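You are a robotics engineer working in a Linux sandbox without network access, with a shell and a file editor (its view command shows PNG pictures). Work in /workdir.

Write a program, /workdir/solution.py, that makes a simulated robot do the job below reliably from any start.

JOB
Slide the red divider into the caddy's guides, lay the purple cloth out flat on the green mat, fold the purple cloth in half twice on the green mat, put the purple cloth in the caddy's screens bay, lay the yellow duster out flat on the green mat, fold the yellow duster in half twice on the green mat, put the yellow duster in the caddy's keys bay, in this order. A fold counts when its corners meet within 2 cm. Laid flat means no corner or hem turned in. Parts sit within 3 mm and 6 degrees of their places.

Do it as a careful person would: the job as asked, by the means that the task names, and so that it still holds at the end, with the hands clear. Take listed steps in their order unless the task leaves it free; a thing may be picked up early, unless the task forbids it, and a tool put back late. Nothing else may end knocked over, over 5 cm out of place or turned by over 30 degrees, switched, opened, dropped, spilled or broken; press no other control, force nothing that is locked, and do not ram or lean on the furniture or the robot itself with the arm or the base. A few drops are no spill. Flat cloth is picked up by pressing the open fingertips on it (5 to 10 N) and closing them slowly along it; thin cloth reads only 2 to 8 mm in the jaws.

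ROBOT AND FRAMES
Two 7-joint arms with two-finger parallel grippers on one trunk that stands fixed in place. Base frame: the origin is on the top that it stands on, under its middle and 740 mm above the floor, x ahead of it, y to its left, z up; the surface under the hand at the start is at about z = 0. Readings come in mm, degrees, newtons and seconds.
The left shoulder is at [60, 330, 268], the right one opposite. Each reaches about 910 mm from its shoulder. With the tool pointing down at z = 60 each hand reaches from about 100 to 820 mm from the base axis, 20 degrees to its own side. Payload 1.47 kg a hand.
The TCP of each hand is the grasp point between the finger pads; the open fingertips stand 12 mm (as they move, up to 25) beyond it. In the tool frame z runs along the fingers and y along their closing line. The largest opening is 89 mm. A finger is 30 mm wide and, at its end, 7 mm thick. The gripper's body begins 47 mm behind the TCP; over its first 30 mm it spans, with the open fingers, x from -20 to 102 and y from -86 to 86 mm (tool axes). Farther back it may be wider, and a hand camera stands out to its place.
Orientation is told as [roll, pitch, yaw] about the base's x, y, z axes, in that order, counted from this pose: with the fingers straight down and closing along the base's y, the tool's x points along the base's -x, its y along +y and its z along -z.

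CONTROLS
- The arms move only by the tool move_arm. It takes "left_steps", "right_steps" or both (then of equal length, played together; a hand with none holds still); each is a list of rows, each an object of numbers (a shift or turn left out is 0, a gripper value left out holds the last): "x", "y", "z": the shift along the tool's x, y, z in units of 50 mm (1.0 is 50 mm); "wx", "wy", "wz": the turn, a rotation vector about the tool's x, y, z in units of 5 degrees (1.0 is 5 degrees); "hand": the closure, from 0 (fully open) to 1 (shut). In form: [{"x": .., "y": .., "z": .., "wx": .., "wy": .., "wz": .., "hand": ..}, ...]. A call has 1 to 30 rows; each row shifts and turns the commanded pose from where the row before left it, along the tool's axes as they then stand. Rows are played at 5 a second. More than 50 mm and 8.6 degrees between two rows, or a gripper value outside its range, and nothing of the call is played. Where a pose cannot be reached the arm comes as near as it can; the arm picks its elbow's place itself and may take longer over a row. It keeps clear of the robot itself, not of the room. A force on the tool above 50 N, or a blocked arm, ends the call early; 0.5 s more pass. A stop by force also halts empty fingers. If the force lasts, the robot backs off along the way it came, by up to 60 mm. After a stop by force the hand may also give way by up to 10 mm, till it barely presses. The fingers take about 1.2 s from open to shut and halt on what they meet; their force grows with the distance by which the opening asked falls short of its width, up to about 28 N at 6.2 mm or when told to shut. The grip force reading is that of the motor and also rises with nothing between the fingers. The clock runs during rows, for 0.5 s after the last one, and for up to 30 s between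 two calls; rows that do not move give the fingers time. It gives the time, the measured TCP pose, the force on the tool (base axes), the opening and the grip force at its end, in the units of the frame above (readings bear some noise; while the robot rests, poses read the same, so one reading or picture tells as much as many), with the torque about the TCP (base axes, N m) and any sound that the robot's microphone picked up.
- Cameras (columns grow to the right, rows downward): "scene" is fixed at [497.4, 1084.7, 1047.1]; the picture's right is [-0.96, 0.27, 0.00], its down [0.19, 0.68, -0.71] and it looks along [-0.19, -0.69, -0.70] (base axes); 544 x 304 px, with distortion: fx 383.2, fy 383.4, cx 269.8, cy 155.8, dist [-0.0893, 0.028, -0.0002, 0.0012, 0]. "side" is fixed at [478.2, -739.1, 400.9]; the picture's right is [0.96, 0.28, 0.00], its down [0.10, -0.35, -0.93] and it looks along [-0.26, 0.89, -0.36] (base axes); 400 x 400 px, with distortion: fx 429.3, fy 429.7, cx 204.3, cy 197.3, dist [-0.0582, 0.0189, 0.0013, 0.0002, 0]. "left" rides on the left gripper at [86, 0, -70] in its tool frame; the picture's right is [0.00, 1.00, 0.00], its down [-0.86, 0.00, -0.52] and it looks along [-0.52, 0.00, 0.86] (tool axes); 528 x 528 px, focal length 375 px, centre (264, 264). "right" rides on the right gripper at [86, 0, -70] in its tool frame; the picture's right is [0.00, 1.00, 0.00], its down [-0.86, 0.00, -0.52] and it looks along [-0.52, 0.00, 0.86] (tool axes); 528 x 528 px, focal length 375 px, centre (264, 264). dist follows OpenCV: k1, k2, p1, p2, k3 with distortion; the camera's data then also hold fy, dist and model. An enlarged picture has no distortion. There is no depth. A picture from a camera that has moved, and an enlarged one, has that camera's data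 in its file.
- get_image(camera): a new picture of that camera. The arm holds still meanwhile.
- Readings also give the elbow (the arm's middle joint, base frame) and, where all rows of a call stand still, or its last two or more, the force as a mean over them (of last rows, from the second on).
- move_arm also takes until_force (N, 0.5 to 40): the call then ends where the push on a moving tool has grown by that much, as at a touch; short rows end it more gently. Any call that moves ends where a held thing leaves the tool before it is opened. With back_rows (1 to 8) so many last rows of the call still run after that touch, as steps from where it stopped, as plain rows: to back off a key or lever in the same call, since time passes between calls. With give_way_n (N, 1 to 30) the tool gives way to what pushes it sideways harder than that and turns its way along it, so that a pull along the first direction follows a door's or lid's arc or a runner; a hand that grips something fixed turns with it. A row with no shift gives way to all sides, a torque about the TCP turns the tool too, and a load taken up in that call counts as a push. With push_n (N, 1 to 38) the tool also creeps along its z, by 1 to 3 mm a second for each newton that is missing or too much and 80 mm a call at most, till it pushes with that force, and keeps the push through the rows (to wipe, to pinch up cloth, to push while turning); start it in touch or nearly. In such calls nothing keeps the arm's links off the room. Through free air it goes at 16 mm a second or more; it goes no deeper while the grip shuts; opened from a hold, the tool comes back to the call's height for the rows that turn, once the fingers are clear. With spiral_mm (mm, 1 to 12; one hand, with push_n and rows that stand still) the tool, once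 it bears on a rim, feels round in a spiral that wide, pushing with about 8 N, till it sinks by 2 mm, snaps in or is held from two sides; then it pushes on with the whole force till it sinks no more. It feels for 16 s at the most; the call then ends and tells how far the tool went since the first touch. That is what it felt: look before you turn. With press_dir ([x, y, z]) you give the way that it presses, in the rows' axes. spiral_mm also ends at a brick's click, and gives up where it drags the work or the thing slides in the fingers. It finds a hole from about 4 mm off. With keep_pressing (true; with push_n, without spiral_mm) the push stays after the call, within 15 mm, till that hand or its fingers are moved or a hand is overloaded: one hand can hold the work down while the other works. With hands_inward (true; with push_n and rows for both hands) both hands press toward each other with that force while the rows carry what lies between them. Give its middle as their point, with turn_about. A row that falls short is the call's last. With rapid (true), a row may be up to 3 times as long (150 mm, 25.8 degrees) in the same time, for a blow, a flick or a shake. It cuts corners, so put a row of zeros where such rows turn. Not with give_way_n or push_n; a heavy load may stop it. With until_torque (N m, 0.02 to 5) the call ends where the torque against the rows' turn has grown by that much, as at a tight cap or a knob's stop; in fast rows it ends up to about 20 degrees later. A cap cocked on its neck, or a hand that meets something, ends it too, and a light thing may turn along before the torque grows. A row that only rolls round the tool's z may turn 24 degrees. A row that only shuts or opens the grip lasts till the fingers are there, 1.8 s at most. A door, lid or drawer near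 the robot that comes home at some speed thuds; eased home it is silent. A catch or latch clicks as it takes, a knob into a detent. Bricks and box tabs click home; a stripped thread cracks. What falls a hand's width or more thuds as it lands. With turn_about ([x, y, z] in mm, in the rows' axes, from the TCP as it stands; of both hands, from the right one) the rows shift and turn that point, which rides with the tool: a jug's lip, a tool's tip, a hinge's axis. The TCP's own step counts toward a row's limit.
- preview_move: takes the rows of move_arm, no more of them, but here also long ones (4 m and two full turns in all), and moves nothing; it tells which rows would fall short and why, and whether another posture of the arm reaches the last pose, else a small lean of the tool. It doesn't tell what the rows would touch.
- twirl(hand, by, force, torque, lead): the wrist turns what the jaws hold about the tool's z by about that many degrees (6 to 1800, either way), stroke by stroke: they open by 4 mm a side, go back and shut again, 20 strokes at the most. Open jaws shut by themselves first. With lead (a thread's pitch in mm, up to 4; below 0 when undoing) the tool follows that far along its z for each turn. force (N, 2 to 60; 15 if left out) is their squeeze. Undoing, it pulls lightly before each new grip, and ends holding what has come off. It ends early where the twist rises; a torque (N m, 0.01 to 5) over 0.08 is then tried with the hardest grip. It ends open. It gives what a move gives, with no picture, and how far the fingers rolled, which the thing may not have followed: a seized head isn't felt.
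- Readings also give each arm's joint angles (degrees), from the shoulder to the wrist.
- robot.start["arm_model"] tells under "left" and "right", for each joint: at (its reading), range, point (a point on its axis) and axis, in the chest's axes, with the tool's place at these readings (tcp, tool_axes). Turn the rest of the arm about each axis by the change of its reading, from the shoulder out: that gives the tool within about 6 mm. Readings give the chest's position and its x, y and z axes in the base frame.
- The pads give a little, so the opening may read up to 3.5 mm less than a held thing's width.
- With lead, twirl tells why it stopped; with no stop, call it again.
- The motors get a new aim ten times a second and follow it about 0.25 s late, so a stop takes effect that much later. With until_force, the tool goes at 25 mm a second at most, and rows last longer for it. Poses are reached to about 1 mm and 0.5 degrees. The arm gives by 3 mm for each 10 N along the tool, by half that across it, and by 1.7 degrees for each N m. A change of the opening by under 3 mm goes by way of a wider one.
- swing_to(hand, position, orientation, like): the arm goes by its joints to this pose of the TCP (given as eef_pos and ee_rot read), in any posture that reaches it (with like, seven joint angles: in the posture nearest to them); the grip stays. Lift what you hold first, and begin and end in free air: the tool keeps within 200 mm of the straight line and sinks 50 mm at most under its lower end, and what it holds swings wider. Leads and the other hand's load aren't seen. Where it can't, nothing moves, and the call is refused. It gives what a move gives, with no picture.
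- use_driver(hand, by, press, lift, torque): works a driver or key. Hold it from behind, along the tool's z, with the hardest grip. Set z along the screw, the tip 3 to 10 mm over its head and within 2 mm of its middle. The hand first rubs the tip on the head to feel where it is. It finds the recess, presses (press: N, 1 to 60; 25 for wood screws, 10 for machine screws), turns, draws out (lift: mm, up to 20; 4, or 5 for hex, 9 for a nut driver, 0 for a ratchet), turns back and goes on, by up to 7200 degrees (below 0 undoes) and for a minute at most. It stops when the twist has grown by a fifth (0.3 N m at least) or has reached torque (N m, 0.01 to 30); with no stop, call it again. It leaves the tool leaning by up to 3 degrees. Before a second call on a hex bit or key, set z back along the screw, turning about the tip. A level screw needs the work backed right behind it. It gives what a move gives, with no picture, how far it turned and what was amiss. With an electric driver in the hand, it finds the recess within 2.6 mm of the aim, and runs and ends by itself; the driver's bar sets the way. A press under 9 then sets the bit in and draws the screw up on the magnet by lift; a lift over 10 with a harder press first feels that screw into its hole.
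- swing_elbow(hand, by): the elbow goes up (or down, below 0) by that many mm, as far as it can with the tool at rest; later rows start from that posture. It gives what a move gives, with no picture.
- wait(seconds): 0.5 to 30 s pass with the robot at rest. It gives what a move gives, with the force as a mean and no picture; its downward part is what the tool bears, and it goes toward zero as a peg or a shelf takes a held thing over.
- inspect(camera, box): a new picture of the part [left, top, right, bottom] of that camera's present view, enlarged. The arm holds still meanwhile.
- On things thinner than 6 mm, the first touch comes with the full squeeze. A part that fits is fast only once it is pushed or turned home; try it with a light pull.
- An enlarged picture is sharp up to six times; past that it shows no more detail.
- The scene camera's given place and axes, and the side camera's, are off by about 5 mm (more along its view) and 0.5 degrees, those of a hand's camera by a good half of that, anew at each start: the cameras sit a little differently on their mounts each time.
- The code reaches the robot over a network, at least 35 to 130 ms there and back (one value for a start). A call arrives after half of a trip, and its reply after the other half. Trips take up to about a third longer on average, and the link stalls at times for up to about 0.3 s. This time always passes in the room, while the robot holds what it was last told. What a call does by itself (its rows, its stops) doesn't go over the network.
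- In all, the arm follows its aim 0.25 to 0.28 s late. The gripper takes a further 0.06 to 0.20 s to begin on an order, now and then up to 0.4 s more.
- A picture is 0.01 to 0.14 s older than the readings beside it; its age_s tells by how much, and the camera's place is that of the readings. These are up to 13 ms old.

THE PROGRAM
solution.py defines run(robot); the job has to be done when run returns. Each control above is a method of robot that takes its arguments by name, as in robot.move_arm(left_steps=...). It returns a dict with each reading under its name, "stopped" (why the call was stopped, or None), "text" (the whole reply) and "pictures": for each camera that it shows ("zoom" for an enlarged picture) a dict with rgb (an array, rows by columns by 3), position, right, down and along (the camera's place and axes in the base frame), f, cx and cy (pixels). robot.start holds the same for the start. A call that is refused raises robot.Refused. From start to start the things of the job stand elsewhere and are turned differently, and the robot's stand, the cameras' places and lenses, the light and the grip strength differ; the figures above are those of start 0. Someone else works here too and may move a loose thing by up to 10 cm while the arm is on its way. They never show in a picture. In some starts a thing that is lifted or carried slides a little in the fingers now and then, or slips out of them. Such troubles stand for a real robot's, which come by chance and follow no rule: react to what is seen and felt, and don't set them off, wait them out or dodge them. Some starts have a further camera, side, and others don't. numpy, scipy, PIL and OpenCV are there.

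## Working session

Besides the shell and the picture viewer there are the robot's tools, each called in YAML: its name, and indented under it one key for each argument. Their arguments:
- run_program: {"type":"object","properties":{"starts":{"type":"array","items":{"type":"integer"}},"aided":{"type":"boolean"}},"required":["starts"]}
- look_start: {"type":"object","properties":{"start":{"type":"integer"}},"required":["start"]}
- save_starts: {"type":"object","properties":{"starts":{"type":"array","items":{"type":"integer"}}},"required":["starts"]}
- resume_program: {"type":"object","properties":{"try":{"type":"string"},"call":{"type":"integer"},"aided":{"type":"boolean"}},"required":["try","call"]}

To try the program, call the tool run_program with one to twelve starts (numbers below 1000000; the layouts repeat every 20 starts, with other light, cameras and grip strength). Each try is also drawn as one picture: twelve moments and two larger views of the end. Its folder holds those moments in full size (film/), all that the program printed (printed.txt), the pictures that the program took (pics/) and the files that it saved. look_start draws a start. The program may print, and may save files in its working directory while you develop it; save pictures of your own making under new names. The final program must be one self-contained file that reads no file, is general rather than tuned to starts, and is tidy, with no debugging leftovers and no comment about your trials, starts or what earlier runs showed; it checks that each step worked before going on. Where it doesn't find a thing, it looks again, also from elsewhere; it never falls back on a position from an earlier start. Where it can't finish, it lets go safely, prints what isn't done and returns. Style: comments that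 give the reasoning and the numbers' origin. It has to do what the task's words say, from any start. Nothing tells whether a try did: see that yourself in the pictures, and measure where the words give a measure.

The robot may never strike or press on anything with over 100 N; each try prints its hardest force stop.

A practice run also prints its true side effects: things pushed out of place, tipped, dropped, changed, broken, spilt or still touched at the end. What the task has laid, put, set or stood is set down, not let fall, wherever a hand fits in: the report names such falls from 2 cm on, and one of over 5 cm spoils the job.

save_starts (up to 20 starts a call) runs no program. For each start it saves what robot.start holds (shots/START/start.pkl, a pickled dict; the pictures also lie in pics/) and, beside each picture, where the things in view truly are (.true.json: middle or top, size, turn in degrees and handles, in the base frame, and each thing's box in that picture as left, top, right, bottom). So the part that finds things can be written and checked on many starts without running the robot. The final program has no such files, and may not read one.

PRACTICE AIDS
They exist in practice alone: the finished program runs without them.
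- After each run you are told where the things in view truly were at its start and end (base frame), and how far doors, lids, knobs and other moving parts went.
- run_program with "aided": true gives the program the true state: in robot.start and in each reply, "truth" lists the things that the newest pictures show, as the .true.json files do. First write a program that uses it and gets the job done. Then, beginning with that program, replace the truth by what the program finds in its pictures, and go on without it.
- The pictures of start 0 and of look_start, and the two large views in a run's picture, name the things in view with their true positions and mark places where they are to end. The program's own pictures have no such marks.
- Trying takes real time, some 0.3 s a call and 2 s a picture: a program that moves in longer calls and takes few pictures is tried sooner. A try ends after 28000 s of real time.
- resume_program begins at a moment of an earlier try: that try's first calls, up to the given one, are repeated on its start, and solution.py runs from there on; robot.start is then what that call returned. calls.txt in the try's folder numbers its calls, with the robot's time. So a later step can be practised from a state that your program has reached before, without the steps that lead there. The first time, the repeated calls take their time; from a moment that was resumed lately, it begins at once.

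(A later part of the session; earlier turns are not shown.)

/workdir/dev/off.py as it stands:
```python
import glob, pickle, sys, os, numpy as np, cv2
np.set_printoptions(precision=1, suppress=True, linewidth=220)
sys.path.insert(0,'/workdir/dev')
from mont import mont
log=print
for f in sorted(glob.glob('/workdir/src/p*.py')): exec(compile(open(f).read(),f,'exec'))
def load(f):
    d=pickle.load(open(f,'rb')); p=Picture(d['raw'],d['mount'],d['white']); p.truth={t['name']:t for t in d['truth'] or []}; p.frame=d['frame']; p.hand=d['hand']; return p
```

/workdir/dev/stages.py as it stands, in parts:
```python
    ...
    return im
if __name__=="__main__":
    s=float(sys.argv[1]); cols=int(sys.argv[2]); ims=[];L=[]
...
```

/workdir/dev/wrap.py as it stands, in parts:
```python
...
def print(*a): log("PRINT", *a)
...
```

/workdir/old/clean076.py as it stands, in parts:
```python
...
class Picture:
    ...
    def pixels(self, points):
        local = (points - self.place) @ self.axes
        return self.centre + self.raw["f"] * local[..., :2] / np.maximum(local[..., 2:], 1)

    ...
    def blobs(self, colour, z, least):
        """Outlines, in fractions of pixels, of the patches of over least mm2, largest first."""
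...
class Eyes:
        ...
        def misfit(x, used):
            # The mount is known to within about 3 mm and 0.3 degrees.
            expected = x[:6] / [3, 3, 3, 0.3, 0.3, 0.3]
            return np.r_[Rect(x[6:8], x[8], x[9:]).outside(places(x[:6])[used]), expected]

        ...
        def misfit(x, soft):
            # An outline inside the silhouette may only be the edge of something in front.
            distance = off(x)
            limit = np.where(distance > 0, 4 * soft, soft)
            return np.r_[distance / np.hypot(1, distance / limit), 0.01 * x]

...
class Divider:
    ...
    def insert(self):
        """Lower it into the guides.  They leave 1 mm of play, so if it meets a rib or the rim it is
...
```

View /workdir/runs/076_start57/film.png

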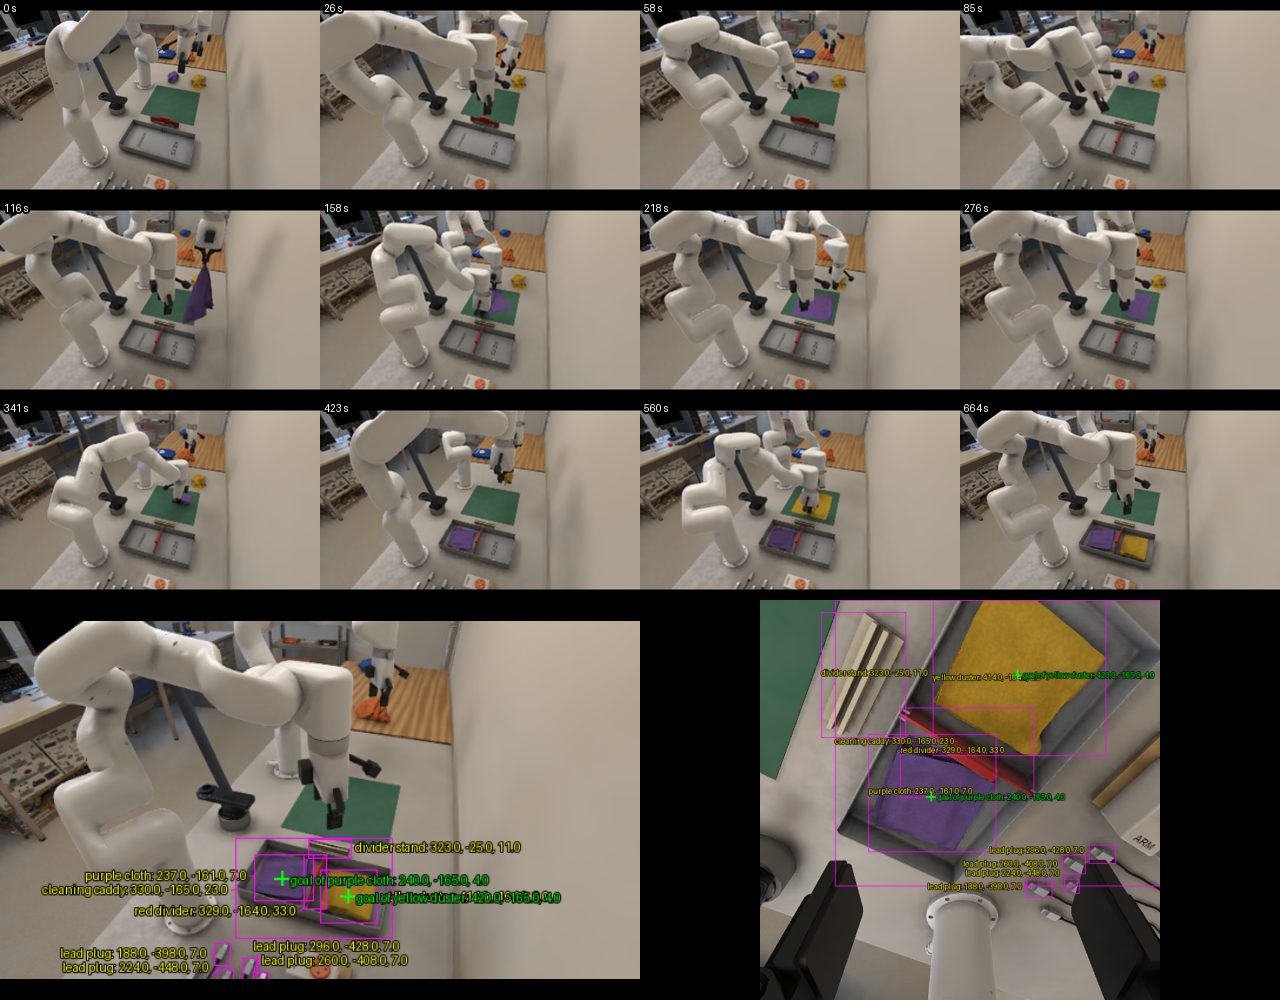

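```bash
cd /workdir && grep -B2 -H "passed its limit" runs/07[1345]_*/log.txt | sed 's/runs.//; s/.log.txt//' | cut -c1-330 | head -44
```

```text
073_start51-TAKE 27 {'right': 0.0}
073_start51-  mv#690 5 t=1657.9 T=3681 r [ 364.7 -141.7  110.3 -217.7    0.2    0.4] e[0.7 2.3 0.3] F[ 0.4 -0.7 -0.5] o11.8   
073_start51:  mv#691 6 t=1659.5 T=3684 r [ 368.9 -140.3   85.1 -217.8    0.6    0.3] e[ 3.   3.1 42.1] F[0.2 0.1 2.2] o45.2  STOP stopped in row 5 (right hand): the force on the tool passed its limit at 50 N (the readings are from after the stop); the commanded pose is now the me SHORT t: 1659.5 | left_eef_pos: [351.2, 520.7, 25
--
073_start51-TAKE 26 {'right': 33.2}
073_start51-  mv#724 5 t=1800.1 T=3914 r [ 406.7 -183.7  110.6 -255.4   -2.    -0.7] e[-0.1  0.2  0.6] F[ 0.2  0.7 -0.2] o45.3   
073_start51:  mv#725 6 t=1801.8 T=3916 r [ 391.5 -186.6   69.7 -255.5   -1.8   -0.4] e[-1.5  0.3 26.7] F[0.2 0.  1. ] o41.7  STOP stopped in row 6 (right hand): the force on the tool passed its limit at 50 N (the readings are from after the stop); the commanded pose is now the me SHORT t: 1801.8 | left_eef_pos: [349.9, 520.6, 26
--
073_start51-TAKE 34 {'right': 32.7}
073_start51-  mv#731 5 t=1813.7 T=3937 r [ 415.1 -182.6  110.6 -255.9   -2.2   -0.2] e[-1.5 -0.4  0.6] F[0.6 0.6 0.1] o45.0   
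073_start51:  mv#732 6 t=1815.8 T=3940 r [ 395.6 -188.1   69.  -255.9   -2.6   -0.2] e[ 5.  -0.6 26. ] F[-1.6 -0.5  5.9] o37.7  STOP stopped in row 6 (right hand): the force on the tool passed its limit at 60 N (the readings are from after the stop); the commanded pose is now the me SHORT t: 1815.8 | left_eef_pos: [350.0, 520.6,
073_start51:  mv#733 4 t=1817.4 T=3943 r [ 394.7 -188.    68.4 -256.    -3.1    0.5] e[ 4.1 -0.5 25.4] F[-1.2  0.1  7. ] o37.7  STOP stopped in row 4 (right hand): the force on the tool passed its limit at 59 N (the readings are from after the stop); the commanded pose is now the me SHORT t: 1817.4 | left_eef_pos: [349.9, 520.6,
--
074_start1-  mv#145 3 t=348.7 T=657 l [ 318.8  276.4   32.4 -179.7    0.2    0.2] e[-0.   0.   0.4] F[-1.1 -0.4 -0.4] o3.1   
074_start1-  mv#146 9 t=351.1 T=663 l [ 319.8  281.4   30.3 -180.1    0.     0.3] e[ 1.  -1.  -1.7] F[-1.  -1.6  4. ] o15.5 {'push_n': 5}  
074_start1:  mv#147 10 t=352.1 T=667 l [ 321.2  281.9   30.5 -180.1    0.     0.4] e[ 2.4 -0.5  0.2] F[-5.2 -1.5 18.3] o15.3 {'push_n': 30} STOP stopped in row 3 (left hand): the force on the tool passed its limit at 50 N (the readings are from after the stop); the commanded pose is now the mea 
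--
074_start11-  mv#126 3 t=308.0 T=557 l [ 326.7  273.9   31.8 -180.7   -0.    -0.1] e[-0.3  0.1 -0.2] F[ 0.3 -0.3 -0.1] o4.9   
074_start11-  mv#127 9 t=310.9 T=566 l [ 328.6  279.3   30.1 -180.8   -0.3    0. ] e[ 1.5 -0.5 -1.9] F[0.6 0.1 5. ] o15.7 {'push_n': 5}  
074_start11:  mv#128 30 t=313.9 T=577 l [ 330.9  279.1   30.2 -180.6    0.     0.1] e[ 3.8 -0.7  0.1] F[-7.7  0.5 28.7] o15.7 {'push_n': 30} STOP stopped in row 13 (left hand): the force on the tool passed its limit at 50 N (the readings are from after the stop); the commanded pose is now the me 
--
074_start3-  mv#145 3 t=349.4 T=631 l [ 325.2  272.4   31.2 -179.4    0.2    0. ] e[-0.2  0.5 -0.8] F[-0.1  0.5 -0.4] o3.0   
074_start3-  mv#146 9 t=351.8 T=637 l [ 325.7  277.9   30.4 -179.5   -0.     0.1] e[ 0.4 -0.  -1.6] F[ 0.2 -1.5  4. ] o15.8 {'push_n': 5}  
074_start3:  mv#147 30 t=352.9 T=642 l [ 327.2  278.6   30.4 -179.3    0.1    0. ] e[1.9 0.7 0. ] F[-5.5 -1.2 18.3] o16.4 {'push_n': 30} STOP stopped in row 3 (left hand): the force on the tool passed its limit at 50 N (the readings are from after the stop); the commanded pose is now the mea 
--
074_start5-  mv#141 3 t=342.8 T=622 l [ 328.5  283.6   32.4 -184.6   -0.2    0. ] e[1.1 0.3 0.4] F[0.3 0.  0.6] o4.3   
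074_start5-  mv#142 9 t=345.2 T=629 l [ 329.7  288.8   30.3 -184.7   -0.4    0.2] e[ 1.8 -0.5 -1.7] F[-0.2 -1.6  4.4] o16.3 {'push_n': 5}  
074_start5:  mv#143 10 t=346.6 T=633 l [ 331.6  288.6   30.8 -184.7   -0.4    0.8] e[ 3.7 -0.7  0.5] F[-7.7 -1.8 24.5] o16.0 {'push_n': 30} STOP stopped in row 5 (left hand): the force on the tool passed its limit at 50 N (the readings are from after the stop); the commanded pose is now the mea 
--
074_start7-  mv#165 3 t=386.6 T=652 l [ 330.4  272.5   31.6 -178.9    0.1   -0.1] e[ 2.4 -1.2 -0.4] F[-0.4 -0.3  0.5] o4.0   
074_start7-  mv#166 9 t=388.9 T=658 l [ 331.   278.2   30.2 -179.    -0.1   -0. ] e[ 3.1 -1.5 -1.8] F[-0.9 -1.3  5.3] o16.4 {'push_n': 5}  
074_start7:  mv#167 30 t=391.4 T=667 l [ 333.2  277.5   31.2 -179.    -0.1    0.1] e[ 5.3 -2.2  1. ] F[-8.2 -0.8 27.8] o16.4 {'push_n': 30} STOP stopped in row 10 (left hand): the force on the tool passed its limit at 50 N (the readings are from after the stop); the commanded pose is now the me 
--
074_start9-  mv#159 3 t=383.1 T=687 l [ 328.6  284.9   31.9 -177.4    0.3    0.1] e[ 0.1  0.1 -0.1] F[ 0.  -0.1 -0.2] o3.7   
074_start9-  mv#160 9 t=385.4 T=693 l [ 328.9  289.7   30.5 -177.5    0.1    0.1] e[ 0.7 -1.1 -1.5] F[-0.1 -0.3  4.2] o16.1 {'push_n': 5}  
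074_start9:  mv#161 10 t=386.7 T=698 l [ 332.1  291.1   30.7 -177.4    0.1   -0.2] e[3.9 0.3 0.2] F[-8.5 -0.7 26.2] o16.8 {'push_n': 30} STOP stopped in row 4 (left hand): the force on the tool passed its limit at 50 N (the readings are from after the stop); the commanded pose is now the mea 
```

```bash
cd /workdir && grep -v -E "^[0-9]+ [0-9.]+ s [a-z_]+$" runs/076_start5[679]/calls.txt runs/076_start66/calls.txt | head -40
```

```text
(no output)
```

```bash
cd /workdir && cat > dev/cs.py <<'EOF'
import sys
for a in sys.argv[1:]:
    L=[l.split() for l in open('/workdir/runs/%s_start%s/calls.txt'%tuple(a.split(':')))]
    t=0; out=[]
    for n,tt,_,name in L:
        d=float(tt)-t; t=float(tt)
        out.append('%.1f'%d if name=='move_arm' else '\n[%s %s]'%(n,name[:3]) if name=='inspect' else '[%s %s]'%(n,name[:3]))
    print(a,' '.join(out[50:]))
EOF
python3 dev/cs.py 076:56 076:57 076:64
```

```text
076:56 3.1 2.1 
[53 ins] 6.7 1.2 1.3 2.8 1.5 1.2 6.8 1.4 6.3 3.1 2.1 [65 get] 5.3 1.2 4.3 2.8 1.2 3.2 2.9 5.1 1.9 4.6 [76 get] 6.5 1.2 5.7 1.8 6.0 [82 get] 5.2 1.2 2.9 1.5 1.2 3.3 1.5 5.3 1.6 4.6 2.1 4.5 2.4 
[96 ins] 2.7 1.3 4.4 1.1 2.1 1.4 2.1 
[104 ins] 2.1 1.4 1.5 
[108 ins] 4.7 1.3 5.4 6.7 1.3 2.6 1.4 3.5 4.2 2.4 4.7 4.0 
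[121 ins] 2.9 1.3 3.0 1.6 1.3 4.1 2.4 [129 get] 1.5 2.5 2.0 2.7 1.4 4.5 1.0 2.0 1.3 4.4 1.1 2.2 1.3 4.4 1.1 2.3 
[146 ins] 2.7 5.5 1.2 3.2 1.3 1.2 2.5 3.4 [155 get] 7.4 2.0 5.7 
[159 ins] 2.3 2.1 
[162 ins] 2.9 1.2 2.9 1.5 1.2 6.7 1.0 5.7 2.9 2.0 [173 get] 5.3 1.3 4.3 6.7 1.3 3.0 2.9 5.2 2.0 4.7 [184 get] 6.5 1.2 5.7 1.2 5.9 [190 get] 4.3 1.3 3.3 1.5 1.2 3.5 1.5 5.2 1.8 4.7 2.2 4.5 2.5 
[204 ins] 3.1 3.4 1.3 4.5 1.8 2.0 3.2 2.9 
[213 ins] 3.0 1.3 4.4 1.1 2.1 1.3 4.4 1.2 2.1 1.4 2.3 
[225 ins] 3.1 3.4 1.3 4.5 1.1 2.1 3.1 2.9 
[234 ins] 6.0 1.6 8.9 7.7 1.3 2.1 1.8 1.3 3.2 3.1 1.2 2.7 1.4 3.5 4.2 2.1 4.6 3.9 
[253 ins] 3.0 1.2 3.6 2.3 1.3 3.8 2.3 [261 get] 1.7 2.5 1.8 2.7 1.3 4.4 1.1 2.0 1.3 4.4 1.2 2.2 1.3 4.4 1.9 3.0 
[278 ins] 2.7 3.2 1.3 3.2 1.2 1.3 2.4 3.2 [287 get] 5.5 2.1 2.3 
[291 ins] 2.3
076:57 [51 get] 3.2 1.9 
[54 ins] 6.6 1.2 1.2 2.8 1.4 1.2 6.6 1.4 5.4 4.0 1.9 [66 get] 5.2 1.2 4.2 6.8 1.7 3.0 2.4 4.8 2.0 4.8 [77 get] 6.4 1.2 5.6 1.1 5.8 [83 get] 4.4 1.2 2.7 1.4 1.2 3.2 1.2 5.2 1.4 4.7 2.0 4.5 2.4 
[97 ins] 2.7 1.2 4.4 1.0 2.0 1.4 2.1 
[105 ins] 4.7 1.2 4.0 7.3 1.2 2.6 1.4 3.4 4.2 1.9 4.6 3.8 
[118 ins] 2.9 1.2 2.9 1.6 1.2 3.8 2.2 [126 get] 1.8 2.4 2.0 2.6 1.2 4.4 1.0 2.0 1.1 4.5 0.9 2.2 1.2 4.6 1.7 3.0 
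[143 ins] 2.7 5.4 1.2 2.1 1.2 1.2 2.3 3.2 [152 get] 5.5 1.8 5.6 
[156 ins] 2.2 2.0 
[159 ins] 2.8 1.2 2.8 1.4 1.1 6.6 1.0 5.0 2.0 [169 get] 5.4 1.3 3.8 2.4 1.2 2.0 2.4 1.2 4.7 2.7 1.2 3.1 2.7 4.8 2.0 4.8 [186 get] 6.4 1.2 5.6 1.0 5.8 [192 get] 4.2 1.2 2.8 1.9 1.2 3.2 1.4 5.1 1.7 4.6 1.9 4.4 2.4 
[206 ins] 3.0 3.4 1.2 4.4 1.0 2.0 2.9 2.8 
[215 ins] 2.9 1.2 4.4 1.1 2.1 1.2 4.4 1.3 2.0 1.5 2.2 
[227 ins] 4.8 1.2 4.9 11.2 1.3 2.6 1.3 3.5 4.2 2.4 4.6 3.8 
[240 ins] 2.9 1.2 3.0 2.2 1.1 4.0 2.2 [248 get] 2.0 2.4 2.0 2.6 1.2 4.4 0.9 2.0 1.2 4.4 1.0 2.2 1.2 4.4 1.0 2.2 
[265 ins] 2.6 3.2 1.2 2.6 1.3 1.2 2.4 3.4 [274 get] 5.5 2.1 2.2 
[278 ins] 2.3
076:64 [51 get] 3.0 2.0 
[54 ins] 6.7 1.2 1.1 2.8 1.4 1.2 6.6 1.4 6.0 2.7 2.0 [66 get] 4.6 1.2 4.4 2.9 1.2 3.2 2.6 6.9 2.2 4.5 [77 get] 6.4 1.2 5.6 1.0 5.8 [83 get] 4.3 1.1 3.4 1.8 1.2 3.2 1.3 5.2 1.2 4.7 2.3 4.3 2.4 
[97 ins] 3.0 3.2 1.2 4.4 1.1 1.8 3.1 2.6 
[106 ins] 4.0 1.2 4.4 1.0 1.9 1.4 3.4 
[114 ins] 4.8 1.2 3.0 6.8 1.2 2.6 1.3 3.6 4.2 2.8 5.3 3.8 
[127 ins] 3.6 1.2 3.5 1.6 1.7 3.8 2.2 [135 get] 1.8 2.4 2.0 2.6 1.2 4.4 0.9 2.0 1.3 4.4 1.0 2.2 1.2 4.4 1.0 2.2 
[152 ins] 2.6 5.4 1.2 2.6 1.2 1.2 2.4 3.4 [161 get] 5.5 1.9 5.6 
[165 ins] 2.3 1.9 
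[168 ins] 3.0 1.2 3.3 1.3 1.2 6.6 1.0 5.7 2.7 2.0 [179 get] 5.4 1.1 4.4 7.2 1.2 3.0 2.8 5.8 2.0 4.6 [190 get] 6.4 1.2 5.5 1.0 5.8 [196 get] 4.2 1.3 2.8 1.4 1.2 3.2 1.2 5.2 1.5 4.6 2.0 4.4 2.3 
[210 ins] 3.4 1.2 4.4 1.1 2.1 1.3 2.0 
[218 ins] 2.8 1.2 4.4 1.0 2.0 1.3 2.2 
[226 ins] 4.8 1.2 4.1 6.4 1.2 2.6 1.4 3.6 4.3 2.0 4.6 3.8 
[239 ins] 2.8 1.2 3.0 2.2 1.2 4.0 2.2 [247 get] 1.8 2.4 2.0 2.6 1.2 4.4 1.0 2.1 1.2 4.3 1.0 2.2 1.2 4.4 1.0 2.2 
[264 ins] 2.6 3.2 1.2 2.6 1.2 1.2 2.4 3.1 [273 get] 5.6 2.0 2.2 
[277 ins] 2.2
```

```bash
cd /workdir && python3 dev/cs.py 076:67 | cut -c1-150; ls runs/076_start57/pics | grep zoom | grep png | tr '\n' ' '; cat dev/at.py
```

```text
076:67 [51 get] 3.1 2.1 
[54 ins] 6.6 1.2 1.2 2.9 1.4 1.2 6.7 1.4 5.6 2.5 2.0 [66 get] 5.3 1.2 4.2 7.0 1.8 3.0 2.2 4.8 2.0 4.9 [77 get] 6.4 1.2 5.7 1.2 5.8 [83 get] 4.2 1.3 2.
[97 ins] 4.8 1.3 4.0 7.2 1.8 2.6 1.2 3.6 4.2 2.0 4.7 3.8 
[110 ins] 2.9 1.2 3.0 2.3 1.2 3.6 2.2 [118 get] 1.4 2.4 2.1 2.6 1.2 4.5 1.0 2.0 1.2 4.4 1.1 2.4 1.2 4.4 1.1 2.2 
[135 ins] 2.7 5.4 1.2 2.8 1.2 1.2 2.5 3.2 [144 get] 5.6 1.8 5.6 
[148 ins] 2.3 2.0 
[151 ins] [152 get] 2.7 2.8 3.9 2.2 1.2 2.4 6.7 5.3 2.1 4.5 2.8 
[164 ins] 1.6 
[166 ins] 2.8 1.3 2.8 1.4 1.2 6.6 0.8 5.6 2.0 [176 get] 4.8 1.2 4.7 7.1 1.3 3.0 1.8 5.2 1.4 4.7 2.0 4.6 2.4 
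[190 ins] 1.8 
[192 ins] 3.1 1.2 3.0 2.0 1.2 2.0 1.9 1.2 3.0 1.6 1.3 5.6 5.6 2.0 [207 get] 3.9 1.2 3.4 7.2 1.3 3.2 2.4 4.8 2.0 4.9 [218 get] 6.4 1.3 5.6 1.0 0.8 1.7 
[241 ins] 3.1 1.2 2.8 1.5 1.2 6.8 5.0 2.0 [250 get] 4.7 1.2 4.6 7.2 1.3 3.8 3.7 6.9 1.8 5.6 [261 get] 6.5 1.2 5.7 1.1 5.9 [267 get] 4.2 1.3 2.8 1.4 1.
[281 ins] 2.7 1.2 4.5 1.0 2.0 1.4 2.1 
[289 ins] 2.8 1.2 4.5 1.0 4.0 1.3 4.4 1.2 2.0 1.2 4.5 1.0 2.2 1.4 3.5 
[305 ins] 5.3 1.2 4.0 2.7 1.2 2.6 1.4 3.4 4.2 2.6 4.6 3.8 
[318 ins] 2.9 1.2 3.0 1.7 1.2 3.8 2.2 [326 get] 2.5 2.4 2.0 2.6 1.3 4.4 1.0 2.0 1.2 4.5 1.0 2.2 1.3 4.4 1.0 2.2 
[343 ins] 2.7 5.7 1.2 2.6 1.3 1.2 2.6 3.4 [352 get] 5.5 2.0 5.7 
[356 ins] 2.3 2.0 
[359 ins] 2.9 1.2 2.8 1.4 1.3 6.6 1.0 6.2 2.0 [369 get] 4.9 1.2 4.0 2.4 1.2 3.2 2.9 4.9 2.0 4.8 [380 get] 6.4 1.3 5.6 1.2 5.8 [386 get] 4.2 1.2 2.9 1.
[400 ins] 3.0 3.4 1.3 4.4 1.0 2.0 3.1 2.6 
[409 ins] 2.9 1.2 4.5 1.0 2.0 1.7 2.2 
[417 ins] 4.8 1.3 4.2 2.2 1.3 2.6 1.3 3.6 4.3 1.8 4.6 3.9 
[430 ins] 2.9 1.2 3.1 1.6 1.2 4.0 2.3 [438 get] 1.6 2.5 2.1 2.6 1.3 4.4 1.0 2.1 1.2 4.4 1.0 2.2 1.3 4.4 1.8 2.2 
[455 ins] 2.6 3.3 1.2 2.6 1.2 1.3 2.4 3.2 [464 get] 5.5 2.1 2.2 
[468 ins] 2.2
032_zoom.png 033_zoom.png 049_zoom.png 068_zoom.png 123_zoom.png 132_zoom.png 148_zoom.png 176_zoom.png 191_zoom.png 194_zoom.png 246_zoom.png 256_zoom.png 269_zoom.png 283_zoom.png 310_zoom.png 324_zoom.png # at.py RUNNO[:starts] MARK scale cols half [back] [colour index]: the SHAPE picture before each MARK line
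import sys; sys.path.insert(0,'/workdir/dev')
from stages import *
ims=[];L=[]
run,_,sel=sys.argv[1].partition(':')
for d in sorted(glob.glob('/workdir/runs/%s_*'%run),key=lambda d:int(d.split('start')[1])):
    ks=[];n=d.split('start')[1];j=0
    for l in open(d+'/log.txt'):
        m=re.match(r"SHAPE (k\d+) .*corners (\[\[.*?\]\])",l)
        if m: ks.append((m.group(1),np.mean(eval(m.group(2)),0)))
        if l.strip()=='DONE' or l.startswith('DONE spread'): j+=1
        if re.match(sys.argv[2],l) and (not sel or n in sel.split(',') or n+'py'[min(j,1)] in sel.split(',') or sel=='py'[min(j,1)]):
            for b in eval(sys.argv[6]) if len(sys.argv)>6 else [1]:
                k,c=ks[-b]; ims.append(ortho(load(d+'/'+k+'.pkl'),c,float(sys.argv[5]),float(sys.argv[3]),6)); L.append(n+' '+k)
cv2.imwrite('/workdir/tmp/m.png',mont(ims,int(sys.argv[4]),None,L))
```

```bash
cd /workdir && cat dev/stages.py | head -40; cat runs/076_start57/pics/310_zoom.json; cat > dev/cz.py <<'EOF'
# cz.py run:start:colour:idx,idx ... : zoom pictures of a clean run (index among zooms), rectified
import sys,json,glob; sys.path.insert(0,'/workdir/dev'); sys.path.insert(0,'/workdir')
import numpy as np, cv2
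ns={}; exec(open('/workdir/old/clean076.py').read(),ns)
def zooms(run,st): return sorted(glob.glob('/workdir/runs/%s_start%s/pics/*_zoom.png'%(run,st)),key=lambda f:int(f.split('/')[-1].split('_')[0]))
def pic(f):
    raw=json.load(open(f[:-3]+'json')); raw={k:np.array(v) if isinstance(v,list) else v for k,v in raw.items()}; raw['rgb']=cv2.imread(f)[...,::-1]
    d=f.rsplit('/',1)[0]
    W=[]
    for g in sorted(glob.glob(d+'/0[0-2]?_*t.png'))[2:10]:
        rgb=cv2.imread(g)[...,::-1].astype(float); pale=(rgb.min(2)>0.7*rgb.max(2))&(rgb.min(2)>60); W.append(np.median(rgb[pale],0))
    W=np.array(W); W=W/W.mean(1,keepdims=True)
    return ns['Picture'](raw,np.zeros(6),np.median(W[:4] if raw['position'][1]>0 else W[4:],0))
def shape(p,colour,layers):
    z=3+1.5*layers; b=p.blobs(colour,z,4000); return ns['Shape'](p,b[0],z) if b else None
def ortho(p,c,half,s,z=6):
    u=(np.arange(int(2*half*s))/s-half); Y,X=np.meshgrid(c[1]-u,c[0]-u)
    px=p.pixels(np.dstack([X,Y,np.full(X.shape,z)]))-.5
    return cv2.remap(np.ascontiguousarray(p.raw['rgb'][...,::-1]),px.astype(np.float32),None,cv2.INTER_CUBIC)
if __name__=='__main__':
    rows=[]
    for a in sys.argv[1:]:
        run,st,col,idx=a.split(':'); Z=zooms(run,st); row=[]
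        for i in map(int,idx.split(',')):
            p=pic(Z[i]); s=shape(p,col,4); half=95 if s.cover<0.4 else 150
            im=cv2.resize(ortho(p,s.middle,half,190/half),(380,380))
            cv2.putText(im,'%s %s m%.0f'%(st,Z[i][-12:-9],s.misfit()),(3,14),0,0.5,(255,255,255),1); row.append(im)
        rows.append(np.hstack(row))
    cv2.imwrite('/workdir/tmp/m.png',np.vstack(rows))
EOF
python3 dev/cz.py 076:57:yellow:-4,-3,-2,-1 076:67:purple:-11,-10,-9,-8 076:67:purple:4,5,6,7
```

```text
exec(open('/workdir/dev/off.py').read())
import re
def ortho(p, c=(345,185), half=200, s=0.5, z=3):
    n=int(2*half*s); u=(np.arange(n)+.5)/s-half
    Y,X=np.meshgrid(c[1]-u,c[0]-u)
    uv=p.pixels(np.dstack([X,Y,np.full_like(X,z)])).astype(np.float32)-.5
    im=cv2.remap(np.ascontiguousarray(p.raw["rgb"][:,:,::-1]),uv[...,0],uv[...,1],cv2.INTER_LINEAR)
    im=cv2.convertScaleAbs(im,alpha=min(1.8,235/np.percentile(im,99)))
    for t in p.truth.values():
        for i,k in enumerate(t.get("own_corners",[])):
            u,v=int((c[1]-k[1]+half)*s),int((c[0]-k[0]+half)*s)
            cv2.circle(im,(u,v),2,(0,0,255),-1); cv2.putText(im,"%d"%i,(u+3,v),0,0.35,(255,255,255),1)
    return im
if __name__=="__main__":
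    s=float(sys.argv[1]); cols=int(sys.argv[2]); ims=[];L=[]
    for d in sys.argv[3:]:
        d,_,sl=d.partition(':')
        txt=open(d+'/log.txt').read()
        ks=re.findall(r"SHAPE (k\d+)",txt) or re.findall(r"TRUTH (k\d+).*\nSHAPE",txt)
        if sl: ks=eval("ks[%s]"%sl)
        for k in ks:
            p=load(d+'/'+k+'.pkl'); c=p.place[:2] if abs(p.place[1]-185)>150 else (345,185)
            ims.append(ortho(p,c,s=s)); L.append(d.split('start')[1]+' '+k)
        while len(ims)%cols and not os.environ.get('PACK'): ims.append(ims[0]*0); L.append('')
    cv2.imwrite('/workdir/tmp/m.png',mont(ims,cols,None,L))
{"position": [374.0, 227.6, 428.6], "right": [-0.0025, -1.0, -0.0037], "down": [-0.9773, 0.0016, 0.2119], "along": [-0.2119, 0.0042, -0.9773], "f": 856.8, "cx": 265.1, "cy": 448.0, "age_s": 0.04}
```

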